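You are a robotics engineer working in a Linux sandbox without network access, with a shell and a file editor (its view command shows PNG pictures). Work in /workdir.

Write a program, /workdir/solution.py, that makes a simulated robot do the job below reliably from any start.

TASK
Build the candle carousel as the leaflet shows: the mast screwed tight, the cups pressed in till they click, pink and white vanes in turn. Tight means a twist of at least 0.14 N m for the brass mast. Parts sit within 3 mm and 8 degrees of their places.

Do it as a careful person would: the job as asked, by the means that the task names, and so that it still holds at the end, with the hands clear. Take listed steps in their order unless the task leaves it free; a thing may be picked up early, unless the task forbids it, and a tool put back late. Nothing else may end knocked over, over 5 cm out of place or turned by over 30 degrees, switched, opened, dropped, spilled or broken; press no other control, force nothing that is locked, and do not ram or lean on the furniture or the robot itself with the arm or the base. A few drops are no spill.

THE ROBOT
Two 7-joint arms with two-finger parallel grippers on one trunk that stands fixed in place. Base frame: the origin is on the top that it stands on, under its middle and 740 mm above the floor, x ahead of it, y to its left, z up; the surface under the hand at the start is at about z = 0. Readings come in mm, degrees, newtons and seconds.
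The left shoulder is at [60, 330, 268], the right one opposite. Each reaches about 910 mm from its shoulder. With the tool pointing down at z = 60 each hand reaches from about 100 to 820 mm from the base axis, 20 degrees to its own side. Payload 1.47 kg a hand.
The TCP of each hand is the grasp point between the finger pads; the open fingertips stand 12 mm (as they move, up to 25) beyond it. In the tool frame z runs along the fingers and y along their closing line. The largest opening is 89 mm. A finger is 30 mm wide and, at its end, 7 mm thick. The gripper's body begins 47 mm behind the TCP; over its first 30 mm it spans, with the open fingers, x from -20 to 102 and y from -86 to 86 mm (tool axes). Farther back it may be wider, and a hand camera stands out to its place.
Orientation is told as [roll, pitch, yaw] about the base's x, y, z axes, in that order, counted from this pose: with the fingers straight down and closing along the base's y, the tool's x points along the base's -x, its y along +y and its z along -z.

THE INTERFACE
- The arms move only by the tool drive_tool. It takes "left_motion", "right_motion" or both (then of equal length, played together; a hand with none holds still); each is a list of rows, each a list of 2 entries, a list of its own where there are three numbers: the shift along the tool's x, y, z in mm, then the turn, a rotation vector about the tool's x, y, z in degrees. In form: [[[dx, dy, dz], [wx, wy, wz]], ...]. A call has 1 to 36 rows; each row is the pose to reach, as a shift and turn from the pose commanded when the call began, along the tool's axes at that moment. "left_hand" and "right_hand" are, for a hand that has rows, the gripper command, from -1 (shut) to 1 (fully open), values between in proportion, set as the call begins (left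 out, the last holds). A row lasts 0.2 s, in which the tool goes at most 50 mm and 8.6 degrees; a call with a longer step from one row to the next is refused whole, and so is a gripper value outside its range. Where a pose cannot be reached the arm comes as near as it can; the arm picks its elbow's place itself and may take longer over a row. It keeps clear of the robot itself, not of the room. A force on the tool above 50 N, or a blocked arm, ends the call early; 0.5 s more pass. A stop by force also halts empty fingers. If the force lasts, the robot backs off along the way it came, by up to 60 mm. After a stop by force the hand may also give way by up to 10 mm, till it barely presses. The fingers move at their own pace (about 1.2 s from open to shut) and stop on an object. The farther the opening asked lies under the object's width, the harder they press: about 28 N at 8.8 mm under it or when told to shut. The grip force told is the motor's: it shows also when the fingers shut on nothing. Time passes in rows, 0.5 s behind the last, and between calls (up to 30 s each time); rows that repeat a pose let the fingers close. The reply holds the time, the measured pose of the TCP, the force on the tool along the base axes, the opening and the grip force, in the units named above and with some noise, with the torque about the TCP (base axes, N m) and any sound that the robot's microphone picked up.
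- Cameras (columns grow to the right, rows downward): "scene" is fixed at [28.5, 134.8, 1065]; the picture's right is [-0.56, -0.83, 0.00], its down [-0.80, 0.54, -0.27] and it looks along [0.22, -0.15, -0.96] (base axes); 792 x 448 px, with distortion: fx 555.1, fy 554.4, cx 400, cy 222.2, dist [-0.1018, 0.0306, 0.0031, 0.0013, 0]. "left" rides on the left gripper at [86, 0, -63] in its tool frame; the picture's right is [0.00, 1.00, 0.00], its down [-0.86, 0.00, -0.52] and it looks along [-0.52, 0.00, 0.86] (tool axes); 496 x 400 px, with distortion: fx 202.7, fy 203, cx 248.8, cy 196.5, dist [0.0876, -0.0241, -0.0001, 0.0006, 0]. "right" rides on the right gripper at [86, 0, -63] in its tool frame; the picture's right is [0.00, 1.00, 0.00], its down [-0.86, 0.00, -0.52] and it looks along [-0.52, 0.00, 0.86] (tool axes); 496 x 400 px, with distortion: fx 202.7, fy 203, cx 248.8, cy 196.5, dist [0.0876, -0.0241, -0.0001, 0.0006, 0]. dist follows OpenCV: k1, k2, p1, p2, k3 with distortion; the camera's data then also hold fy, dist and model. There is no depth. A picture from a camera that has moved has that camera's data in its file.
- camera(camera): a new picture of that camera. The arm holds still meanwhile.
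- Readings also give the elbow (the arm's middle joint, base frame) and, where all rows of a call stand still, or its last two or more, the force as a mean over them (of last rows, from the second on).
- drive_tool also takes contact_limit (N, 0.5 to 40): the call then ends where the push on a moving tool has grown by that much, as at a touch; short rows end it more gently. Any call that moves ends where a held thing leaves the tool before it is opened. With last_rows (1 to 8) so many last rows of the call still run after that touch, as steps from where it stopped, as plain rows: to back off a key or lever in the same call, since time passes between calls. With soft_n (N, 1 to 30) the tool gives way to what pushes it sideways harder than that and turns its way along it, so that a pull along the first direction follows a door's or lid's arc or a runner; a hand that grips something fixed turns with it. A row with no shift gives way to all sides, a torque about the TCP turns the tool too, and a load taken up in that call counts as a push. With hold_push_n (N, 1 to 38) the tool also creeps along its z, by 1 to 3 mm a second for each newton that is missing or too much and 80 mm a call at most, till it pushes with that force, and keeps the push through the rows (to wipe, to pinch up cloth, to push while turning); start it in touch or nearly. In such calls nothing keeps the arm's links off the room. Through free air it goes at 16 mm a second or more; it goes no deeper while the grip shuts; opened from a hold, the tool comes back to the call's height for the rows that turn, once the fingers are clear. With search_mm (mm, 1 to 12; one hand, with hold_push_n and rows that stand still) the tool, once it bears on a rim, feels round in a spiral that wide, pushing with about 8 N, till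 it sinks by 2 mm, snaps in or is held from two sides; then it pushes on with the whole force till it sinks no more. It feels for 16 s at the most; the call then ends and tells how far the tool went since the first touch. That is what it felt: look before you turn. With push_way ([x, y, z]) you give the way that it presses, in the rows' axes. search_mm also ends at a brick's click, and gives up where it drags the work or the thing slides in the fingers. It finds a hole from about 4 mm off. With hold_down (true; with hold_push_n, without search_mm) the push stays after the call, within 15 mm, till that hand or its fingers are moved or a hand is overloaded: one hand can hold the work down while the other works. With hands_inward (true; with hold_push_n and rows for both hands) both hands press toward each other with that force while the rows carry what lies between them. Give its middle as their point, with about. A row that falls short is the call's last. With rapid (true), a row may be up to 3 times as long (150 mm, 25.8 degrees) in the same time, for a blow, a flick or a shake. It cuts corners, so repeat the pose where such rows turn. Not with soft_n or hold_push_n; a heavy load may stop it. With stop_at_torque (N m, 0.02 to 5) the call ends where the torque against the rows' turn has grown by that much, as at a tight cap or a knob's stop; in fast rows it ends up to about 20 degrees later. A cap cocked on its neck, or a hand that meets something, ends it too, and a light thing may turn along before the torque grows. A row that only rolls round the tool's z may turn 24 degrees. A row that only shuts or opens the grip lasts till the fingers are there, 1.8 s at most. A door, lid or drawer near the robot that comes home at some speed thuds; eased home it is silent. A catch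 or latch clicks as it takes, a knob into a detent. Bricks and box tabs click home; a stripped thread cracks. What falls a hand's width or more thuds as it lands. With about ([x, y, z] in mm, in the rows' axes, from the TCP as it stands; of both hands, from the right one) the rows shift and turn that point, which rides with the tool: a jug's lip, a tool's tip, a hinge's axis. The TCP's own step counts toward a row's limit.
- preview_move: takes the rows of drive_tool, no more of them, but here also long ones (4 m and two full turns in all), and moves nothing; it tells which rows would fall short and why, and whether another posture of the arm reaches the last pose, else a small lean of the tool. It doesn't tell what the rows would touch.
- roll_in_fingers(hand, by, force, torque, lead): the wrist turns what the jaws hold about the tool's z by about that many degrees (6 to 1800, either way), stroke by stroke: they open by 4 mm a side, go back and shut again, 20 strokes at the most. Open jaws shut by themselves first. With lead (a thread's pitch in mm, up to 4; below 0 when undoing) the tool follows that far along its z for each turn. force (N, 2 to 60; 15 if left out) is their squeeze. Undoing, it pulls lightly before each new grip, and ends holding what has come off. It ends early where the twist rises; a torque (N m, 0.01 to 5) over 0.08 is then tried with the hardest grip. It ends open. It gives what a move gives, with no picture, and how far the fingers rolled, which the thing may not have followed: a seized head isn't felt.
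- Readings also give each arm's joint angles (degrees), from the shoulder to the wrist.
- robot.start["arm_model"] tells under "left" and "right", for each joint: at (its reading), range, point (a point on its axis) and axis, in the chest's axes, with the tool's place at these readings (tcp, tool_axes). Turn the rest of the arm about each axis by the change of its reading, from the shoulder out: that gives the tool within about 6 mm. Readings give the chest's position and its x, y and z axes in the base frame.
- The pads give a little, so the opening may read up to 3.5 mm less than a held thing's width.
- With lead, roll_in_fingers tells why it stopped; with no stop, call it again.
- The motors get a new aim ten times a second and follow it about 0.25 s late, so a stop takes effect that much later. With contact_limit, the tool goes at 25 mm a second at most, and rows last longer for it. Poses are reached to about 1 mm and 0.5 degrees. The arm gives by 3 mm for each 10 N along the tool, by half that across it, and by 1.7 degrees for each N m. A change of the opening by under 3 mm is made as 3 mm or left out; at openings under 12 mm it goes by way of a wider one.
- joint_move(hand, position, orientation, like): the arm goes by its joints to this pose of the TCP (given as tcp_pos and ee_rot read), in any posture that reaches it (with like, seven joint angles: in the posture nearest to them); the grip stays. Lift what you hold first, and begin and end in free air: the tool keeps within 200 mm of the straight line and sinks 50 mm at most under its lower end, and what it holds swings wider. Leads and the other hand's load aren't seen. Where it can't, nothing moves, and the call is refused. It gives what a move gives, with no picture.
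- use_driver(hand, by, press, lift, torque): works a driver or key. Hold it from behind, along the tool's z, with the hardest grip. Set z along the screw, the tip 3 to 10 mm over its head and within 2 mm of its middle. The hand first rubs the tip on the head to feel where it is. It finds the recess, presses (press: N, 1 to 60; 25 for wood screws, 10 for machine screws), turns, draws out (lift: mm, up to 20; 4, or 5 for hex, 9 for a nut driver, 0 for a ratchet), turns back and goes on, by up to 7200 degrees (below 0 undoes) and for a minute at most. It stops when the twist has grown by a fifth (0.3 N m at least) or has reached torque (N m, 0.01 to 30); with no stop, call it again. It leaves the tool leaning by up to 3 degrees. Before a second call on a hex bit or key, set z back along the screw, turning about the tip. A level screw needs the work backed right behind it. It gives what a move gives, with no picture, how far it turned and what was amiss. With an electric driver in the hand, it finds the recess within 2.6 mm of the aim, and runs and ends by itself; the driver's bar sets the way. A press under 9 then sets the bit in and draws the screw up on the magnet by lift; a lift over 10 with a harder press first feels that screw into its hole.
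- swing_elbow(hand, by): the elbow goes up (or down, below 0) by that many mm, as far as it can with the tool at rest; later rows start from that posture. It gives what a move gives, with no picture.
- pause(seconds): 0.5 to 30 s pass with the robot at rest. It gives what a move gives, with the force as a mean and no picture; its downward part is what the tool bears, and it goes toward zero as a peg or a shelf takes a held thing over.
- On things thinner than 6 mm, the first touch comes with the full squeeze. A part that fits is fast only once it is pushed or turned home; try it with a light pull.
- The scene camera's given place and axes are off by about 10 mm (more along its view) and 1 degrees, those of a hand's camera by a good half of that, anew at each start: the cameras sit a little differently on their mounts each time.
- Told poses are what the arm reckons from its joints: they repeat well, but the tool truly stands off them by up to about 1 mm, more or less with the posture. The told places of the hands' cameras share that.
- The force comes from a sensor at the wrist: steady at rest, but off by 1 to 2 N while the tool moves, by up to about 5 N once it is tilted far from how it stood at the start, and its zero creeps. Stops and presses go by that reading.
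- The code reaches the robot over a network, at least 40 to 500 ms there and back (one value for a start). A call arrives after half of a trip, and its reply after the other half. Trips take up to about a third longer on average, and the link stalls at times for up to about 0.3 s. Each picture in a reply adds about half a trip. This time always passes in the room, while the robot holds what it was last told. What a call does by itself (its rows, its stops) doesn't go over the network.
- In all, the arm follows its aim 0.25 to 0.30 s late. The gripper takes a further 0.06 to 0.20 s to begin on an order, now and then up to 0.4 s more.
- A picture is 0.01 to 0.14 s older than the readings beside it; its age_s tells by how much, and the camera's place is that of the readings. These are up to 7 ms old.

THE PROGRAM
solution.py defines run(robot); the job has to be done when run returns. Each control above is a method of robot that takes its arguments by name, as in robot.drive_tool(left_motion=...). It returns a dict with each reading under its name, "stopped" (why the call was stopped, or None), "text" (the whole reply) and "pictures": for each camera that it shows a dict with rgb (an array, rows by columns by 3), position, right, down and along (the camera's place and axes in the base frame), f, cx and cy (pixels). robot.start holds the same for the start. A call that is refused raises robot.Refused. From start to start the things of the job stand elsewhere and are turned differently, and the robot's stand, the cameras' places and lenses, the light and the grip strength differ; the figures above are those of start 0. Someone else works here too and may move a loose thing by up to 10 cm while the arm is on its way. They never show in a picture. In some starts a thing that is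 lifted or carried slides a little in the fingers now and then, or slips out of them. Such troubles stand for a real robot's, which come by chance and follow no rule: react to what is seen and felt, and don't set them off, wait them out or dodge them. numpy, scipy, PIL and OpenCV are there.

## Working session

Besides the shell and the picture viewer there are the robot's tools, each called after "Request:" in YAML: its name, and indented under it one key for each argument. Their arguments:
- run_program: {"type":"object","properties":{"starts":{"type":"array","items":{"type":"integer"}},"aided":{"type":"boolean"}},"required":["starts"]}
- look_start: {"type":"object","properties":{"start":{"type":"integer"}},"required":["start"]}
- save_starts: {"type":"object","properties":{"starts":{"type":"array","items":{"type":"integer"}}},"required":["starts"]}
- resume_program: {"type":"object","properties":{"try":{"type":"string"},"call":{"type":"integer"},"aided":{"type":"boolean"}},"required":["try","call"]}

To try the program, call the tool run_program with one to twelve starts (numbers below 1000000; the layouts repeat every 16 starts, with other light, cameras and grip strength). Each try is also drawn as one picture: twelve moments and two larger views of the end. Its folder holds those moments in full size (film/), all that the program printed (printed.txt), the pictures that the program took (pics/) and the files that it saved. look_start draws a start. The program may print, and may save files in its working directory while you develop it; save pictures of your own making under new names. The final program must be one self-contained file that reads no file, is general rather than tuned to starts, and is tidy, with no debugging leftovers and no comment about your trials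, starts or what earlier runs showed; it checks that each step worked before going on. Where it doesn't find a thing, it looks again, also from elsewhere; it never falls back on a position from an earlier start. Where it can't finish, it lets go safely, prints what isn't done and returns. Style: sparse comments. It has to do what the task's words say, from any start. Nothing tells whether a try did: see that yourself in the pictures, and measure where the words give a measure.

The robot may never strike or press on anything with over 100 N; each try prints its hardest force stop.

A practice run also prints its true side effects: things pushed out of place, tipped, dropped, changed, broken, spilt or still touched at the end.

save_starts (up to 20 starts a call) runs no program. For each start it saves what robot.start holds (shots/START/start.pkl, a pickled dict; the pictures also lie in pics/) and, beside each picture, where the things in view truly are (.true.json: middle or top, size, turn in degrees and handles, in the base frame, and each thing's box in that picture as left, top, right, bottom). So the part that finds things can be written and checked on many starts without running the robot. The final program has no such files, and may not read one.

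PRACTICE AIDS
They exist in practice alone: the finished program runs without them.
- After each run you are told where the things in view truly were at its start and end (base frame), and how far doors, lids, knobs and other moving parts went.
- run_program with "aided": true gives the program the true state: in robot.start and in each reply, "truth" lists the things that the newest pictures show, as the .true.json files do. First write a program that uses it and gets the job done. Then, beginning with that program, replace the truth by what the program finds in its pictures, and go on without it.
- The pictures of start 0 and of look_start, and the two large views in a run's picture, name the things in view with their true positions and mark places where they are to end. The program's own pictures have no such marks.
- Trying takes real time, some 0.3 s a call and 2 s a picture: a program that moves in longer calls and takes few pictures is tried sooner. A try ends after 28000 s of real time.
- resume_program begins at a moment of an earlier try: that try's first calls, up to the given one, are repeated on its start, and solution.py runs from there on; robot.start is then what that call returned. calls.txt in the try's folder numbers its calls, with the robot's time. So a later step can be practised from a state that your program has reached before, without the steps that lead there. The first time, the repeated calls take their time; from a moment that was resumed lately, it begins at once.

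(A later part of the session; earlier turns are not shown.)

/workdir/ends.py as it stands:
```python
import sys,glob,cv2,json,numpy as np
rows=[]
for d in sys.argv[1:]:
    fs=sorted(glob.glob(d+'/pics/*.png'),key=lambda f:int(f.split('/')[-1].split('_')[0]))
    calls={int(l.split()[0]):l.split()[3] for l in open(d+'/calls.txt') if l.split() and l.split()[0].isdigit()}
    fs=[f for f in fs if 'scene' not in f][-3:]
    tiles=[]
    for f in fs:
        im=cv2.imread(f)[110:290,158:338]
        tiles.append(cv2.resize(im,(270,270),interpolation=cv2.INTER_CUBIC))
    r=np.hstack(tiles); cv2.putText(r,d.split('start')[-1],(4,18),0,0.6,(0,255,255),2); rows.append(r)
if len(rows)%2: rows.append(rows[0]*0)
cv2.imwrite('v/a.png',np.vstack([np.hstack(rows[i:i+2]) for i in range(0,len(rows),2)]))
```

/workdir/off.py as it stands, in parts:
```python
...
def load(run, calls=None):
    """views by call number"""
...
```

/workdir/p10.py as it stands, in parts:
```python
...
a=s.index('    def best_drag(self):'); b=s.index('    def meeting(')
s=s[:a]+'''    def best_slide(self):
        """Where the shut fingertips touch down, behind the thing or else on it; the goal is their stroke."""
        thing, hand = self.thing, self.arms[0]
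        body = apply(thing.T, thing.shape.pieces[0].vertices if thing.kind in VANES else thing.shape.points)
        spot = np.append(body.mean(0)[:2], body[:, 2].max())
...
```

View /workdir/v/a.png

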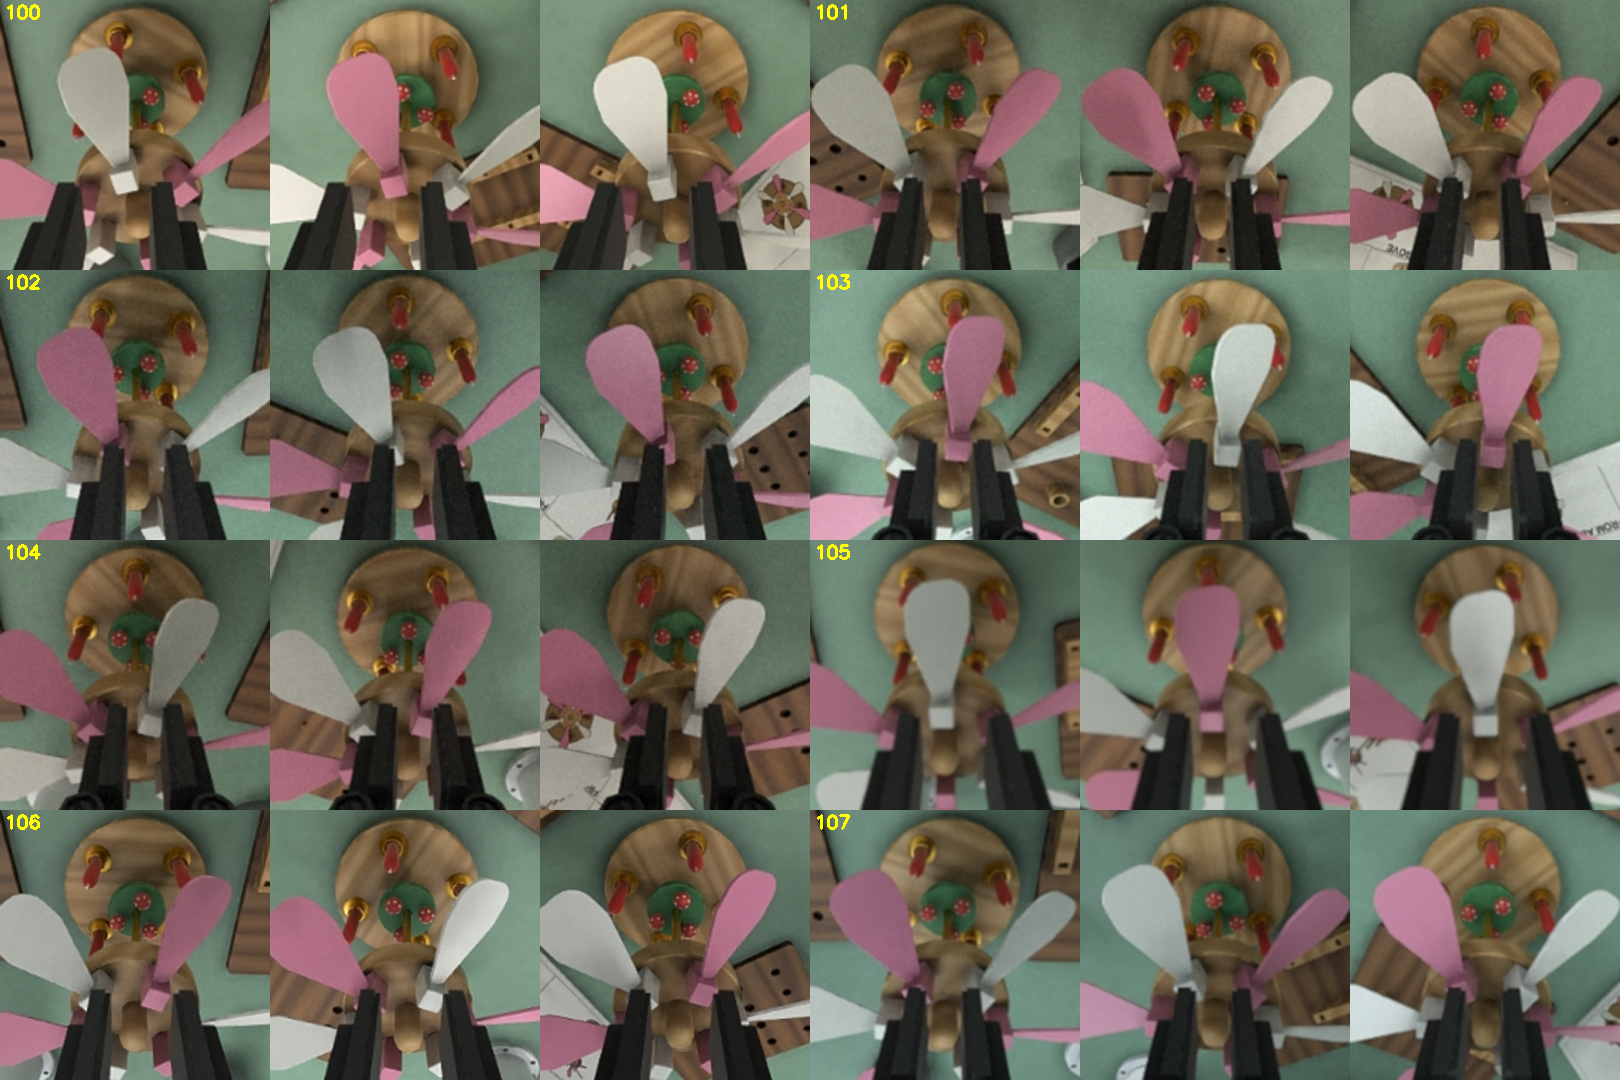

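Request:
run_program:
  starts: [108,109,110,111,112,113,114,115]

```text
start 108: the program ran to its end; ended at 2051 s after 1143 calls; force stops 0; side effects: none; picture: runs/057_start108/film.png
truly, at the start (base frame, mm): carousel base middle [381.0, -48.0, 17.0], turned -105.0 degrees; toadstool deck middle [254.0, 329.0, 16.0], turned -50.0 degrees; red chime candle middle [331.0, 237.0, 39.0], turned -90.0 degrees; red chime candle middle [331.0, 197.0, 39.0], turned -90.0 degrees; red chime candle middle [331.0, 157.0, 39.0], turned -90.0 degrees; red chime candle middle [331.0, 117.0, 39.0], turned -90.0 degrees; rotor hub middle [263.0, -354.0, 46.0], turned -110.0 degrees; pink vane middle [442.0, -219.0, 35.0], turned 51.0 degrees; white vane middle [384.0, -150.0, 15.0], turned 1.0 degrees; pink vane middle [435.0, -438.0, 12.0], turned -98.0 degrees; white vane middle [182.0, -195.0, 16.0], turned 142.0 degrees; pink vane middle [333.0, -251.0, 24.0], turned 25.0 degrees; white vane middle [551.0, -329.0, 8.0], turned 42.0 degrees; brass mast middle [439.0, 127.0, 92.0], turned -90.0 degrees; brass candle cup middle [88.0, 189.0, 13.0], turned -180.0 degrees; brass candle cup middle [183.0, 128.0, 13.0], turned 67.0 degrees
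truly, at the end (base frame, mm): carousel base middle [380.0, -47.0, 17.0], turned -122.0 degrees; toadstool deck middle [380.0, -47.0, 68.0], turned 101.0 degrees; red chime candle middle [367.0, 9.0, 62.0], turned -83.0 degrees; red chime candle middle [392.0, -104.0, 62.0], turned 105.0 degrees; red chime candle middle [323.0, -60.0, 62.0], turned -35.0 degrees; rotor hub middle [379.0, -47.0, 192.0], turned 117.0 degrees; pink vane middle [318.0, -45.0, 201.0], turned 177.0 degrees; white vane middle [439.0, -51.0, 205.0], turned -3.0 degrees; pink vane middle [411.0, 3.0, 205.0], turned 57.0 degrees; white vane middle [350.0, 6.0, 203.0], turned 117.0 degrees; pink vane middle [406.0, -101.0, 204.0], turned -62.0 degrees; white vane middle [346.0, -99.0, 202.0], turned -123.0 degrees; brass candle cup middle [323.0, -60.0, 26.0], turned 105.0 degrees; brass candle cup middle [436.0, -35.0, 26.0], turned 130.0 degrees; brass candle cup middle [393.0, -104.0, 26.0], turned -124.0 degrees; brass candle cup middle [367.0, 9.0, 26.0], turned -122.0 degrees
Setback: the fingers did not close on the cup.
Setback: the cup is not where it was.
The carousel is built.

start 109: the program ran to its end; ended at 2003 s after 1086 calls; force stops 0; side effects: none; picture: runs/057_start109/film.png
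truly, at the start (base frame, mm): carousel base middle [275.0, 117.0, 17.0], turned 90.0 degrees; toadstool deck middle [402.0, 374.0, 28.0], turned -98.0 degrees; red chime candle middle [304.0, 410.0, 39.0], turned -98.0 degrees; red chime candle middle [298.0, 370.0, 39.0], turned -98.0 degrees; red chime candle middle [293.0, 331.0, 39.0], turned -98.0 degrees; red chime candle middle [287.0, 291.0, 39.0], turned -98.0 degrees; rotor hub middle [196.0, -154.0, 46.0], turned -103.0 degrees; pink vane middle [419.0, -15.0, 24.0], turned 10.0 degrees; white vane middle [248.0, -35.0, 24.0], turned 101.0 degrees; pink vane middle [105.0, -19.0, 8.0], turned 165.0 degrees; white vane middle [404.0, -149.0, 24.0], turned 1.0 degrees; pink vane middle [308.0, -212.0, 16.0], turned -126.0 degrees; white vane middle [502.0, -203.0, 8.0], turned -14.0 degrees; brass mast middle [395.0, 286.0, 92.0], turned -98.0 degrees; brass candle cup middle [45.0, 406.0, 13.0], turned 3.0 degrees; brass candle cup middle [228.0, 533.0, 13.0], turned -143.0 degrees
truly, at the end (base frame, mm): carousel base middle [274.0, 118.0, 17.0], turned 23.0 degrees; toadstool deck middle [274.0, 118.0, 68.0], turned 173.0 degrees; red chime candle middle [220.0, 139.0, 62.0], turned 114.0 degrees; red chime candle middle [296.0, 171.0, 62.0], turned 6.0 degrees; red chime candle middle [252.0, 64.0, 62.0], turned 171.0 degrees; red chime candle middle [328.0, 95.0, 62.0], turned -33.0 degrees; rotor hub middle [273.0, 118.0, 192.0], turned -124.0 degrees; pink vane middle [307.0, 168.0, 204.0], turned 56.0 degrees; white vane middle [239.0, 68.0, 203.0], turned -124.0 degrees; pink vane middle [300.0, 64.0, 204.0], turned -64.0 degrees; white vane middle [247.0, 172.0, 202.0], turned 116.0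 degrees; pink vane middle [212.0, 122.0, 201.0], turned 176.0 degrees; white vane middle [333.0, 114.0, 205.0], turned -4.0 degrees; brass mast middle [274.0, 118.0, 102.0], turned 172.0 degrees; brass candle cup middle [296.0, 171.0, 26.0], turned 38.0 degrees; brass candle cup middle [220.0, 140.0, 26.0], turned -146.0 degrees
Setback: the cup has to be taken afresh.
Setback: the cup has been moved.
Setback: the left arm fell short.
Setback: the left arm fell short.
The carousel is built.

start 110: the program ran to its end; ended at 1980 s after 1004 calls; force stops 0; side effects: none; picture: runs/057_start110/film.png
truly, at the start (base frame, mm): carousel base middle [360.0, -55.0, 17.0], turned -89.0 degrees; toadstool deck middle [436.0, 251.0, 28.0], turned -88.0 degrees; red chime candle middle [333.0, 271.0, 39.0], turned -88.0 degrees; red chime candle middle [334.0, 231.0, 39.0], turned -88.0 degrees; red chime candle middle [336.0, 191.0, 39.0], turned -88.0 degrees; red chime candle middle [337.0, 151.0, 39.0], turned -88.0 degrees; rotor hub middle [261.0, -210.0, 46.0], turned -157.0 degrees; pink vane middle [518.0, -369.0, 8.0], turned 101.0 degrees; white vane middle [202.0, -387.0, 16.0], turned -140.0 degrees; pink vane middle [396.0, -266.0, 24.0], turned 50.0 degrees; white vane middle [357.0, -238.0, 31.0], turned -101.0 degrees; pink vane middle [345.0, -371.0, 24.0], turned -78.0 degrees; white vane middle [409.0, -471.0, 15.0], turned -177.0 degrees; brass mast middle [444.0, 164.0, 92.0], turned -88.0 degrees; brass candle cup middle [136.0, 143.0, 13.0], turned 109.0 degrees; brass candle cup middle [308.0, 74.0, 13.0], turned 176.0 degrees
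truly, at the end (base frame, mm): carousel base middle [359.0, -56.0, 17.0], turned -119.0 degrees; toadstool deck middle [358.0, -56.0, 68.0], turned -179.0 degrees; red chime candle middle [415.0, -39.0, 62.0], turned 91.0 degrees; red chime candle middle [342.0, 0.0, 62.0], turned 15.0 degrees; red chime candle middle [375.0, -111.0, 62.0], turned -158.0 degrees; red chime candle middle [303.0, -72.0, 62.0], turned 16.0 degrees; rotor hub middle [359.0, -56.0, 192.0], turned 111.0 degrees; pink vane middle [381.0, -113.0, 201.0], turned -69.0 degrees; white vane middle [419.0, -66.0, 203.0], turned -9.0 degrees; pink vane middle [396.0, -9.0, 204.0], turned 51.0 degrees; white vane middle [321.0, -104.0, 202.0], turned -129.0 degrees; pink vane middle [299.0, -48.0, 204.0], turned 171.0 degrees; white vane middle [337.0, -1.0, 205.0], turned 111.0 degrees; brass candle cup middle [375.0, -111.0, 26.0], turned 26.0 degrees; brass candle cup middle [342.0, 0.0, 26.0], turned 66.0 degrees; brass candle cup middle [414.0, -40.0, 26.0], turned 132.0 degrees
Setback: the fingers did not close on the cup.
The carousel is built.

start 111: the program ran to its end; ended at 1944 s after 1056 calls; force stops 0; side effects: none; picture: runs/057_start111/film.png
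truly, at the start (base frame, mm): carousel base middle [362.0, 52.0, 17.0], turned -97.0 degrees; toadstool deck middle [432.0, 312.0, 28.0], turned -86.0 degrees; red chime candle middle [329.0, 327.0, 39.0], turned -86.0 degrees; red chime candle middle [332.0, 287.0, 39.0], turned -86.0 degrees; red chime candle middle [334.0, 247.0, 39.0], turned -86.0 degrees; red chime candle middle [337.0, 207.0, 39.0], turned -86.0 degrees; pink vane middle [233.0, -112.0, 17.0], turned -56.0 degrees; white vane middle [401.0, -141.0, 31.0], turned -86.0 degrees; pink vane middle [361.0, -320.0, 15.0], turned -104.0 degrees; white vane middle [309.0, -85.0, 16.0], turned 82.0 degrees; pink vane middle [463.0, -183.0, 13.0], turned 159.0 degrees; white vane middle [502.0, -335.0, 11.0], turned -34.0 degrees; brass mast middle [444.0, 224.0, 92.0], turned -86.0 degrees; brass candle cup middle [188.0, 352.0, 13.0], turned 132.0 degrees; brass candle cup middle [186.0, 22.0, 13.0], turned 123.0 degrees; brass candle cup middle [189.0, 241.0, 13.0], turned 120.0 degrees
truly, at the end (base frame, mm): carousel base middle [359.0, 52.0, 17.0], turned -117.0 degrees; toadstool deck middle [359.0, 52.0, 68.0], turned -146.0 degrees; red chime candle middle [377.0, -3.0, 62.0], turned 125.0 degrees; red chime candle middle [341.0, 107.0, 62.0], turned -44.0 degrees; red chime candle middle [413.0, 70.0, 62.0], turned 127.0 degrees; rotor hub middle [359.0, 51.0, 192.0], turned 50.0 degrees; pink vane middle [398.0, 97.0, 204.0], turned 50.0 degrees; white vane middle [419.0, 40.0, 202.0], turned -10.0 degrees; pink vane middle [299.0, 61.0, 204.0], turned 170.0 degrees; white vane middle [320.0, 4.0, 202.0], turned -130.0 degrees; pink vane middle [380.0, -6.0, 201.0], turned -70.0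 degrees; white vane middle [338.0, 108.0, 206.0], turned 110.0 degrees; brass candle cup middle [414.0, 70.0, 26.0], turned 166.0 degrees; brass candle cup middle [340.0, 107.0, 26.0], turned -118.0 degrees; brass candle cup middle [377.0, -3.0, 26.0], turned 96.0 degrees; brass candle cup middle [304.0, 34.0, 26.0], turned 5.0 degrees
Setback: the pink vane has to be taken afresh.
The carousel is built.

start 112: the program ran to its end; ended at 2178 s after 1083 calls; force stops 0; side effects: none; picture: runs/057_start112/film.png
truly, at the start (base frame, mm): carousel base middle [322.0, 78.0, 17.0], turned -104.0 degrees; toadstool deck middle [377.0, 364.0, 28.0], turned -92.0 degrees; red chime candle middle [276.0, 389.0, 39.0], turned -92.0 degrees; red chime candle middle [274.0, 349.0, 39.0], turned -92.0 degrees; red chime candle middle [273.0, 309.0, 39.0], turned -92.0 degrees; red chime candle middle [272.0, 269.0, 39.0], turned -92.0 degrees; rotor hub middle [229.0, -141.0, 46.0], turned -90.0 degrees; pink vane middle [429.0, -81.0, 31.0], turned -90.0 degrees; white vane middle [146.0, -131.0, 8.0], turned 101.0 degrees; pink vane middle [180.0, -35.0, 17.0], turned -72.0 degrees; white vane middle [263.0, -276.0, 15.0], turned -69.0 degrees; pink vane middle [317.0, -192.0, 24.0], turned 138.0 degrees; white vane middle [485.0, -201.0, 8.0], turned -138.0 degrees; brass mast middle [380.0, 276.0, 92.0], turned -92.0 degrees; brass candle cup middle [100.0, 198.0, 13.0], turned -85.0 degrees; brass candle cup middle [142.0, 92.0, 13.0], turned 69.0 degrees
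truly, at the end (base frame, mm): carousel base middle [334.0, 177.0, 17.0], turned -114.0 degrees; toadstool deck middle [334.0, 177.0, 68.0], turned 80.0 degrees; red chime candle middle [313.0, 231.0, 62.0], turned -140.0 degrees; red chime candle middle [280.0, 156.0, 62.0], turned 74.0 degrees; red chime candle middle [355.0, 122.0, 62.0], turned -31.0 degrees; red chime candle middle [388.0, 197.0, 62.0], turned 143.0 degrees; rotor hub middle [334.0, 176.0, 192.0], turned 67.0 degrees; pink vane middle [370.0, 127.0, 201.0], turned -53.0 degrees; white vane middle [394.0, 182.0, 203.0], turned 7.0 degrees; pink vane middle [274.0, 168.0, 203.0], turned -174.0 degrees; white vane middle [309.0, 120.0, 202.0], turned -115.0 degrees; pink vane middle [359.0, 231.0, 205.0], turned 67.0 degrees; white vane middle [297.0, 223.0, 205.0], turned 129.0 degrees; brass mast middle [334.0, 177.0, 102.0], turned -60.0 degrees; brass candle cup middle [313.0, 231.0, 26.0], turned 93.0 degrees; brass candle cup middle [388.0, 197.0, 26.0], turned 0.0 degrees
Setback: the cup has to be taken afresh.
Setback: the candle is not where it was.
The carousel is built.

start 113: the program ran to its end; ended at 1769 s after 976 calls; force stops 0; side effects: none; picture: runs/057_start113/film.png
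truly, at the start (base frame, mm): carousel base middle [334.0, 61.0, 17.0], turned -88.0 degrees; toadstool deck middle [378.0, 305.0, 28.0], turned -90.0 degrees; red chime candle middle [275.0, 326.0, 39.0], turned -90.0 degrees; red chime candle middle [276.0, 286.0, 39.0], turned -90.0 degrees; red chime candle middle [276.0, 246.0, 39.0], turned -90.0 degrees; red chime candle middle [276.0, 206.0, 39.0], turned -90.0 degrees; rotor hub middle [89.0, -153.0, 34.0], turned 99.0 degrees; pink vane middle [351.0, -95.0, 19.0], turned 87.0 degrees; white vane middle [182.0, -63.0, 18.0], turned -75.0 degrees; pink vane middle [241.0, -229.0, 24.0], turned 60.0 degrees; white vane middle [177.0, 37.0, 8.0], turned 11.0 degrees; pink vane middle [493.0, -254.0, 8.0], turned -130.0 degrees; white vane middle [327.0, -337.0, 11.0], turned -45.0 degrees; brass mast middle [384.0, 217.0, 92.0], turned -90.0 degrees; brass candle cup middle [219.0, 326.0, 16.0], turned -90.0 degrees; brass candle cup middle [453.0, 76.0, 13.0], turned -39.0 degrees
truly, at the end (base frame, mm): carousel base middle [331.0, 57.0, 17.0], turned -102.0 degrees; toadstool deck middle [331.0, 57.0, 68.0], turned -147.0 degrees; red chime candle middle [300.0, 106.0, 62.0], turned -61.0 degrees; red chime candle middle [282.0, 26.0, 62.0], turned -173.0 degrees; red chime candle middle [362.0, 9.0, 62.0], turned -120.0 degrees; rotor hub middle [330.0, 57.0, 192.0], turned 69.0 degrees; pink vane middle [308.0, 0.0, 202.0], turned -111.0 degrees; white vane middle [270.0, 48.0, 202.0], turned -171.0 degrees; pink vane middle [390.0, 66.0, 205.0], turned 9.0 degrees; white vane middle [352.0, 113.0, 204.0], turned 69.0 degrees; pink vane middle [292.0, 104.0, 203.0], turned 129.0 degrees; white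 vane middle [368.0, 10.0, 204.0], turned -51.0 degrees; brass candle cup middle [362.0, 8.0, 26.0], turned -135.0 degrees; brass candle cup middle [300.0, 106.0, 26.0], turned -91.0 degrees; brass candle cup middle [282.0, 26.0, 26.0], turned -127.0 degrees; tin batch leaflet middle [588.0, -740.0, 133.0], turned -90.0 degrees
The carousel is built.

start 114: the program ran to its end; ended at 2338 s after 1034 calls; force stops 0; side effects: none; picture: runs/057_start114/film.png
truly, at the start (base frame, mm): carousel base middle [383.0, 442.0, 17.0], turned -9.0 degrees; toadstool deck middle [445.0, 754.0, 28.0], turned -87.0 degrees; red chime candle middle [342.0, 770.0, 39.0], turned -87.0 degrees; red chime candle middle [345.0, 730.0, 39.0], turned -87.0 degrees; red chime candle middle [347.0, 690.0, 39.0], turned -87.0 degrees; red chime candle middle [349.0, 651.0, 39.0], turned -87.0 degrees; rotor hub middle [195.0, 199.0, 34.0], turned 134.0 degrees; pink vane middle [199.0, 338.0, 8.0], turned -134.0 degrees; white vane middle [183.0, 534.0, 12.0], turned 162.0 degrees; pink vane middle [558.0, 118.0, 9.0], turned -123.0 degrees; white vane middle [407.0, 38.0, 15.0], turned -160.0 degrees; pink vane middle [520.0, 335.0, 8.0], turned 100.0 degrees; white vane middle [532.0, 83.0, 21.0], turned -55.0 degrees; brass mast middle [456.0, 666.0, 92.0], turned -87.0 degrees; brass candle cup middle [88.0, 635.0, 13.0], turned -96.0 degrees; brass candle cup middle [124.0, 479.0, 13.0], turned 172.0 degrees
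truly, at the end (base frame, mm): carousel base middle [383.0, 441.0, 17.0], turned -17.0 degrees; toadstool deck middle [383.0, 441.0, 68.0], turned -166.0 degrees; red chime candle middle [331.0, 414.0, 62.0], turned -52.0 degrees; red chime candle middle [355.0, 493.0, 62.0], turned -44.0 degrees; red chime candle middle [410.0, 390.0, 62.0], turned 24.0 degrees; red chime candle middle [434.0, 468.0, 62.0], turned 27.0 degrees; rotor hub middle [382.0, 442.0, 192.0], turned -169.0 degrees; pink vane middle [323.0, 430.0, 202.0], turned -168.0 degrees; white vane middle [441.0, 454.0, 204.0], turned 11.0 degrees; pink vane middle [402.0, 499.0, 202.0], turned 71.0 degrees; white vane middle [342.0, 487.0, 201.0], turned 131.0 degrees; pink vane middle [421.0, 396.0, 205.0], turned -51.0 degrees; white vane middle [363.0, 385.0, 204.0], turned -109.0 degrees; brass mast middle [383.0, 441.0, 102.0], turned -95.0 degrees; brass candle cup middle [434.0, 468.0, 26.0], turned -19.0 degrees; brass candle cup middle [356.0, 492.0, 26.0], turned -154.0 degrees
The carousel is built.

start 115: the program ran to its end; ended at 1933 s after 1016 calls; force stops 0; side effects: none; picture: runs/057_start115/film.png
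truly, at the start (base frame, mm): carousel base middle [413.0, 22.0, 17.0], turned -175.0 degrees; toadstool deck middle [436.0, 292.0, 28.0], turned -92.0 degrees; red chime candle middle [335.0, 317.0, 39.0], turned -92.0 degrees; red chime candle middle [334.0, 277.0, 39.0], turned -92.0 degrees; red chime candle middle [333.0, 237.0, 39.0], turned -92.0 degrees; red chime candle middle [331.0, 197.0, 39.0], turned -92.0 degrees; rotor hub middle [553.0, -287.0, 34.0], turned 104.0 degrees; pink vane middle [416.0, -275.0, 24.0], turned -169.0 degrees; white vane middle [598.0, -212.0, 8.0], turned -21.0 degrees; pink vane middle [244.0, -320.0, 16.0], turned -134.0 degrees; white vane middle [213.0, -95.0, 12.0], turned -144.0 degrees; pink vane middle [331.0, -201.0, 20.0], turned 52.0 degrees; white vane middle [333.0, -344.0, 8.0], turned -128.0 degrees; brass mast middle [440.0, 204.0, 92.0], turned -92.0 degrees; brass candle cup middle [291.0, 405.0, 13.0], turned 56.0 degrees; brass candle cup middle [225.0, -6.0, 13.0], turned -47.0 degrees
truly, at the end (base frame, mm): carousel base middle [413.0, 21.0, 17.0], turned -176.0 degrees; toadstool deck middle [414.0, 21.0, 68.0], turned -159.0 degrees; red chime candle middle [451.0, 65.0, 62.0], turned 143.0 degrees; red chime candle middle [370.0, 60.0, 62.0], turned -106.0 degrees; red chime candle middle [375.0, -22.0, 62.0], turned 137.0 degrees; rotor hub middle [414.0, 21.0, 192.0], turned -107.0 degrees; pink vane middle [456.0, -23.0, 202.0], turned -48.0 degrees; white vane middle [374.0, 66.0, 204.0], turned 133.0 degrees; pink vane middle [356.0, 8.0, 205.0], turned -167.0 degrees; white vane middle [396.0, -36.0, 204.0], turned -107.0 degrees; pink vane middle [433.0, 79.0, 202.0], turned 73.0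 degrees; white vane middle [474.0, 35.0, 201.0], turned 12.0 degrees; brass mast middle [413.0, 21.0, 102.0], turned -138.0 degrees; brass candle cup middle [370.0, 60.0, 26.0], turned -12.0 degrees; brass candle cup middle [375.0, -22.0, 26.0], turned -129.0 degrees; gold votive tin middle [357.0, -518.0, 17.0], turned -90.0 degrees
The carousel is built.
```

```bash
cd /workdir && python ends.py runs/057_start1* && cp v/a.png v/b.png && python - <<'EOF'
import cv2,glob,numpy as np
rows=[]
for d in ('runs/057_start112','runs/057_start109'):
    fs=sorted(glob.glob(d+'/film/*.png'))
    t=[]
    for f in fs[:8]:
        im=cv2.imread(f); h,w=im.shape[:2]
        c=cv2.resize(im[int(h*.1):int(h*.85),int(w*.2):int(w*.72)],(400,326)); cv2.putText(c,f.split('/')[-1],(4,18),0,0.6,(0,255,255),2); t.append(c)
    rows+=[np.hstack(t[:4]),np.hstack(t[4:])]
cv2.imwrite('v/a.png',np.vstack(rows))
EOF
```

```text
(no output)
```

View /workdir/v/b.png

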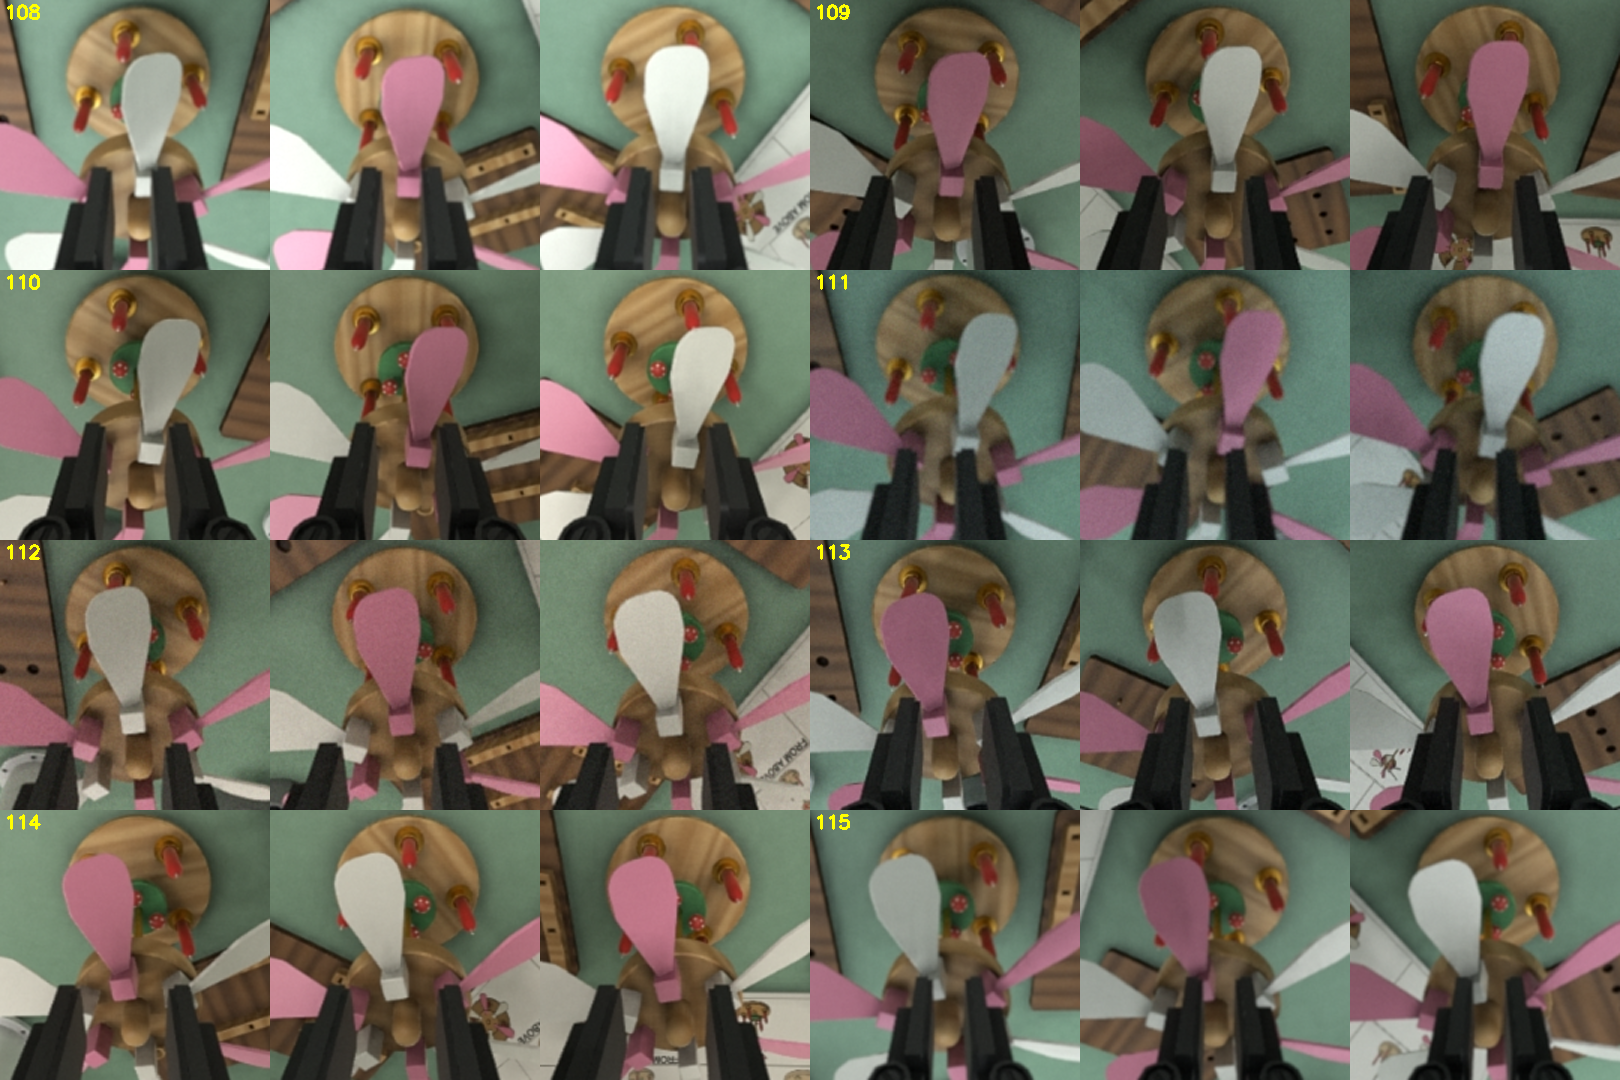

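View /workdir/v/a.png

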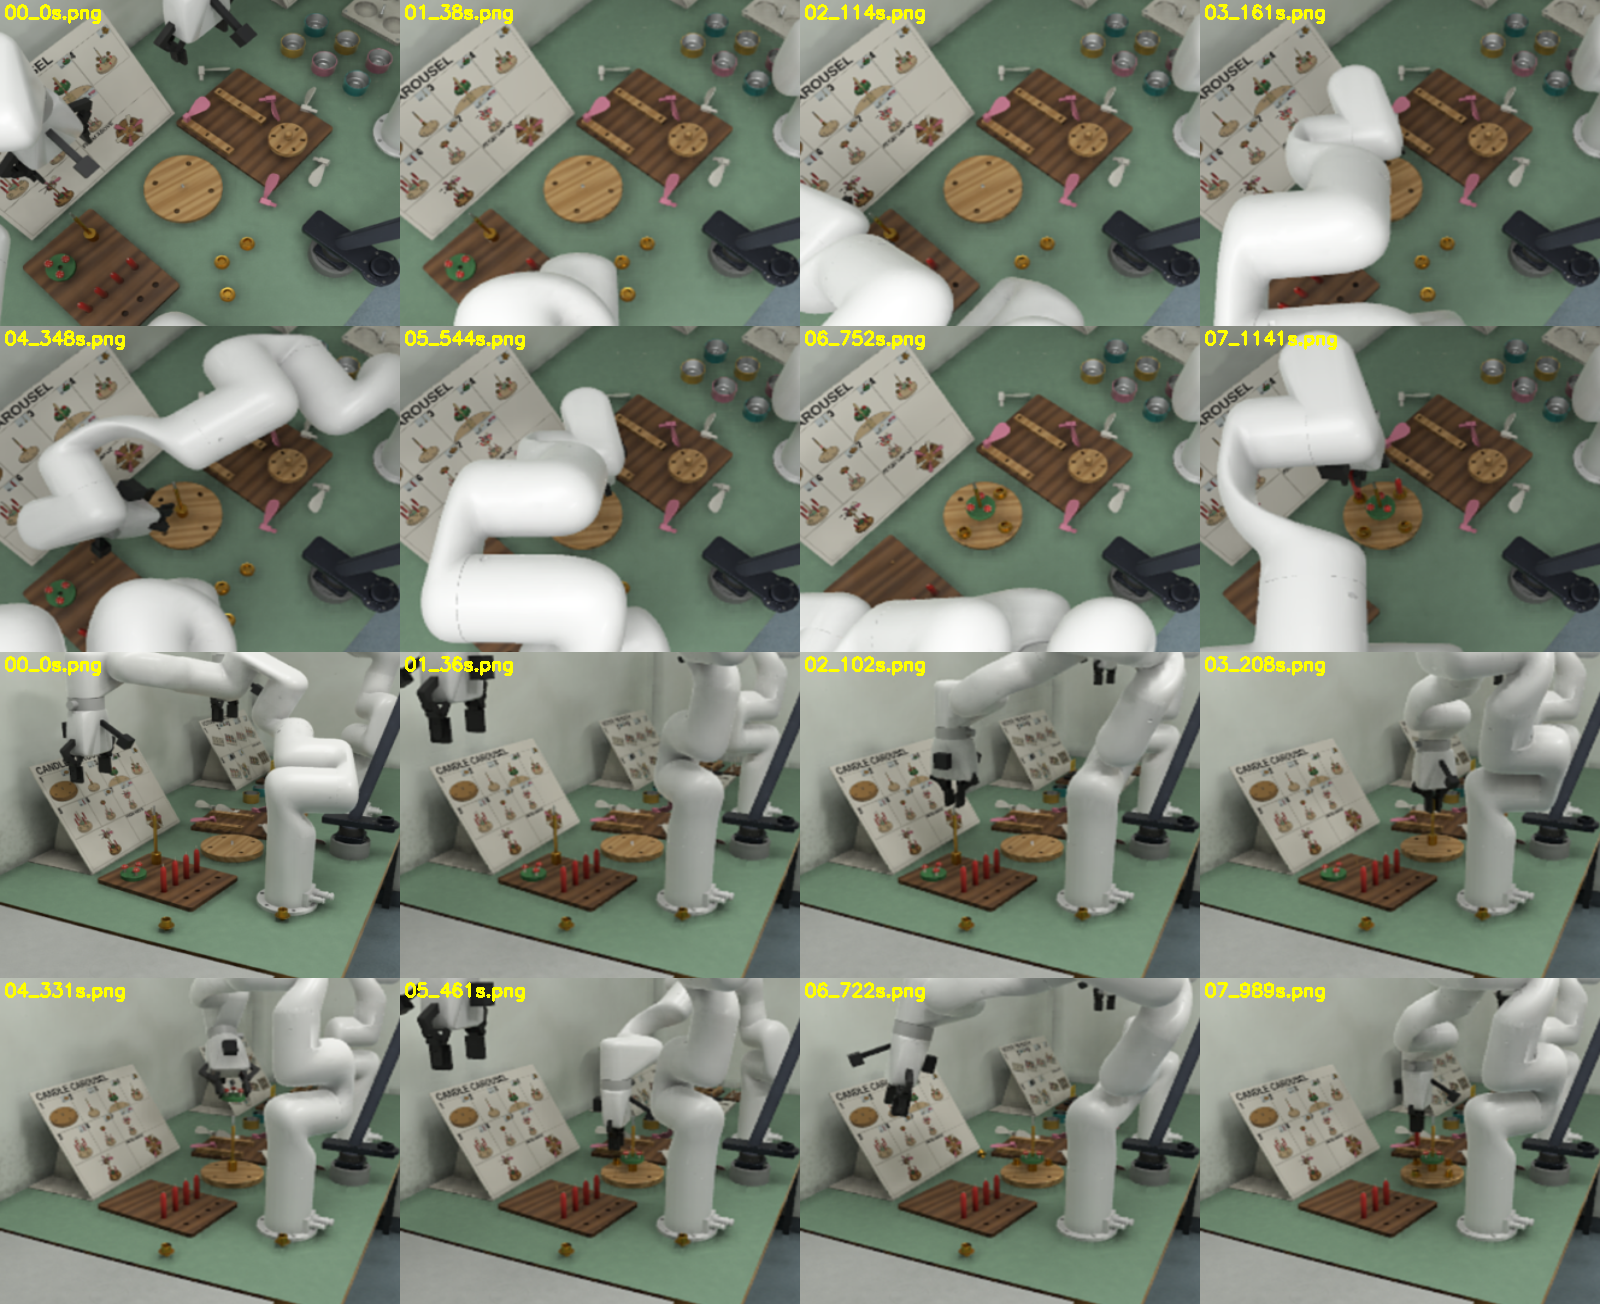

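```bash
cd /workdir && cat runs/057_start112/printed.txt; python - <<'EOF'
import cv2,glob,numpy as np
d='runs/057_start112'
fs=sorted(glob.glob(d+'/film/*.png'))
t=[]
for f in [fs[0]]+fs[5:]:
    im=cv2.imread(f); h,w=im.shape[:2]
    c=cv2.resize(im[int(h*.2):int(h*1),int(w*.15):int(w*.67)],(400,346)); cv2.putText(c,f.split('/')[-1],(4,18),0,0.6,(0,255,255),2); t.append(c)
cv2.imwrite('v/a.png',np.vstack([np.hstack(t[:4]),np.hstack(t[4:])]))
EOF
ls runs/057_start112/pics | wc -l; head -c 600 runs/057_start112/pics/$(ls runs/057_start112/pics | grep json | tail -1)
```

```text
Setback: the cup has to be taken afresh.
Setback: the candle is not where it was.
The carousel is built.
412
{"position": [361.2, -106.4, 182.5], "right": [0.8672, -0.498, 0.0004], "down": [-0.4267, -0.7429, 0.5158], "along": [-0.2566, -0.4475, -0.8567], "f": 202.7, "cx": 248.8, "cy": 196.5, "fy": 203.0, "dist": [0.0876, -0.0241, -0.0001, 0.0006, 0], "model": "radial", "age_s": 0.038}
```

View /workdir/v/a.png

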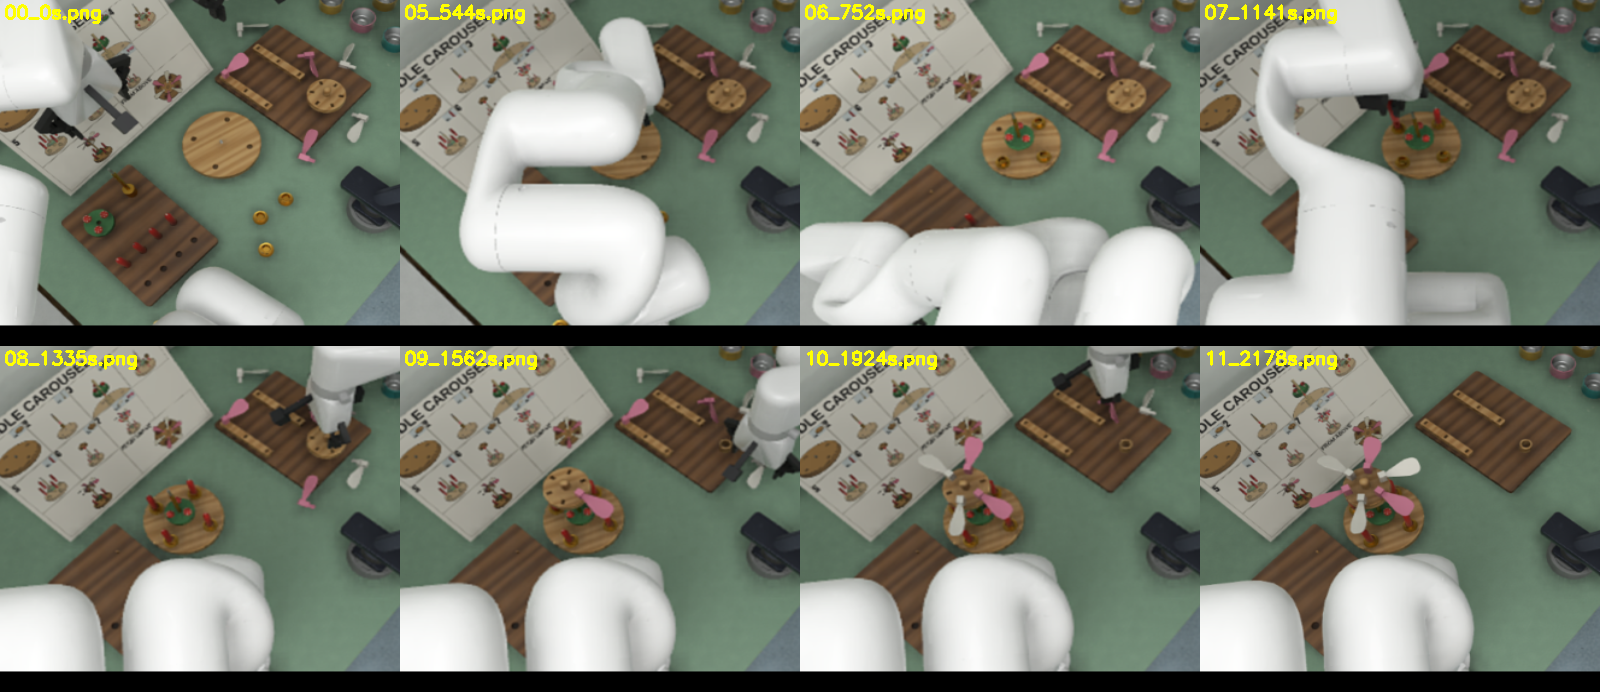

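```bash
cd /workdir && python - <<'EOF'
import cv2,glob,json,numpy as np
d='runs/057_start112'
calls={int(l.split()[0]):(float(l.split()[1]),l.split()[3]) for l in open(d+'/calls.txt') if l.split() and l.split()[0].isdigit()}
fs=sorted(glob.glob(d+'/pics/*.png'),key=lambda f:int(f.split('/')[-1].split('_')[0]))
t=[]
for f in fs:
    k=int(f.split('/')[-1].split('_')[0])
    if k in calls and 1130<calls[k][0]<1300 and 'scene' not in f:
        j=json.load(open(f[:-3]+'json'))
        c=cv2.resize(cv2.imread(f),(320,258)); cv2.putText(c,f"{k} {calls[k][0]:.0f}s {np.round(j['position']).astype(int).tolist()}",(4,18),0,0.5,(0,255,255),2); t.append(c)
print(len(t)); t=t[:15]
while len(t)%5: t.append(t[0]*0)
cv2.imwrite('v/a.png',np.vstack([np.hstack(t[i:i+5]) for i in range(0,len(t),5)]))
EOF
```

```text
21
```

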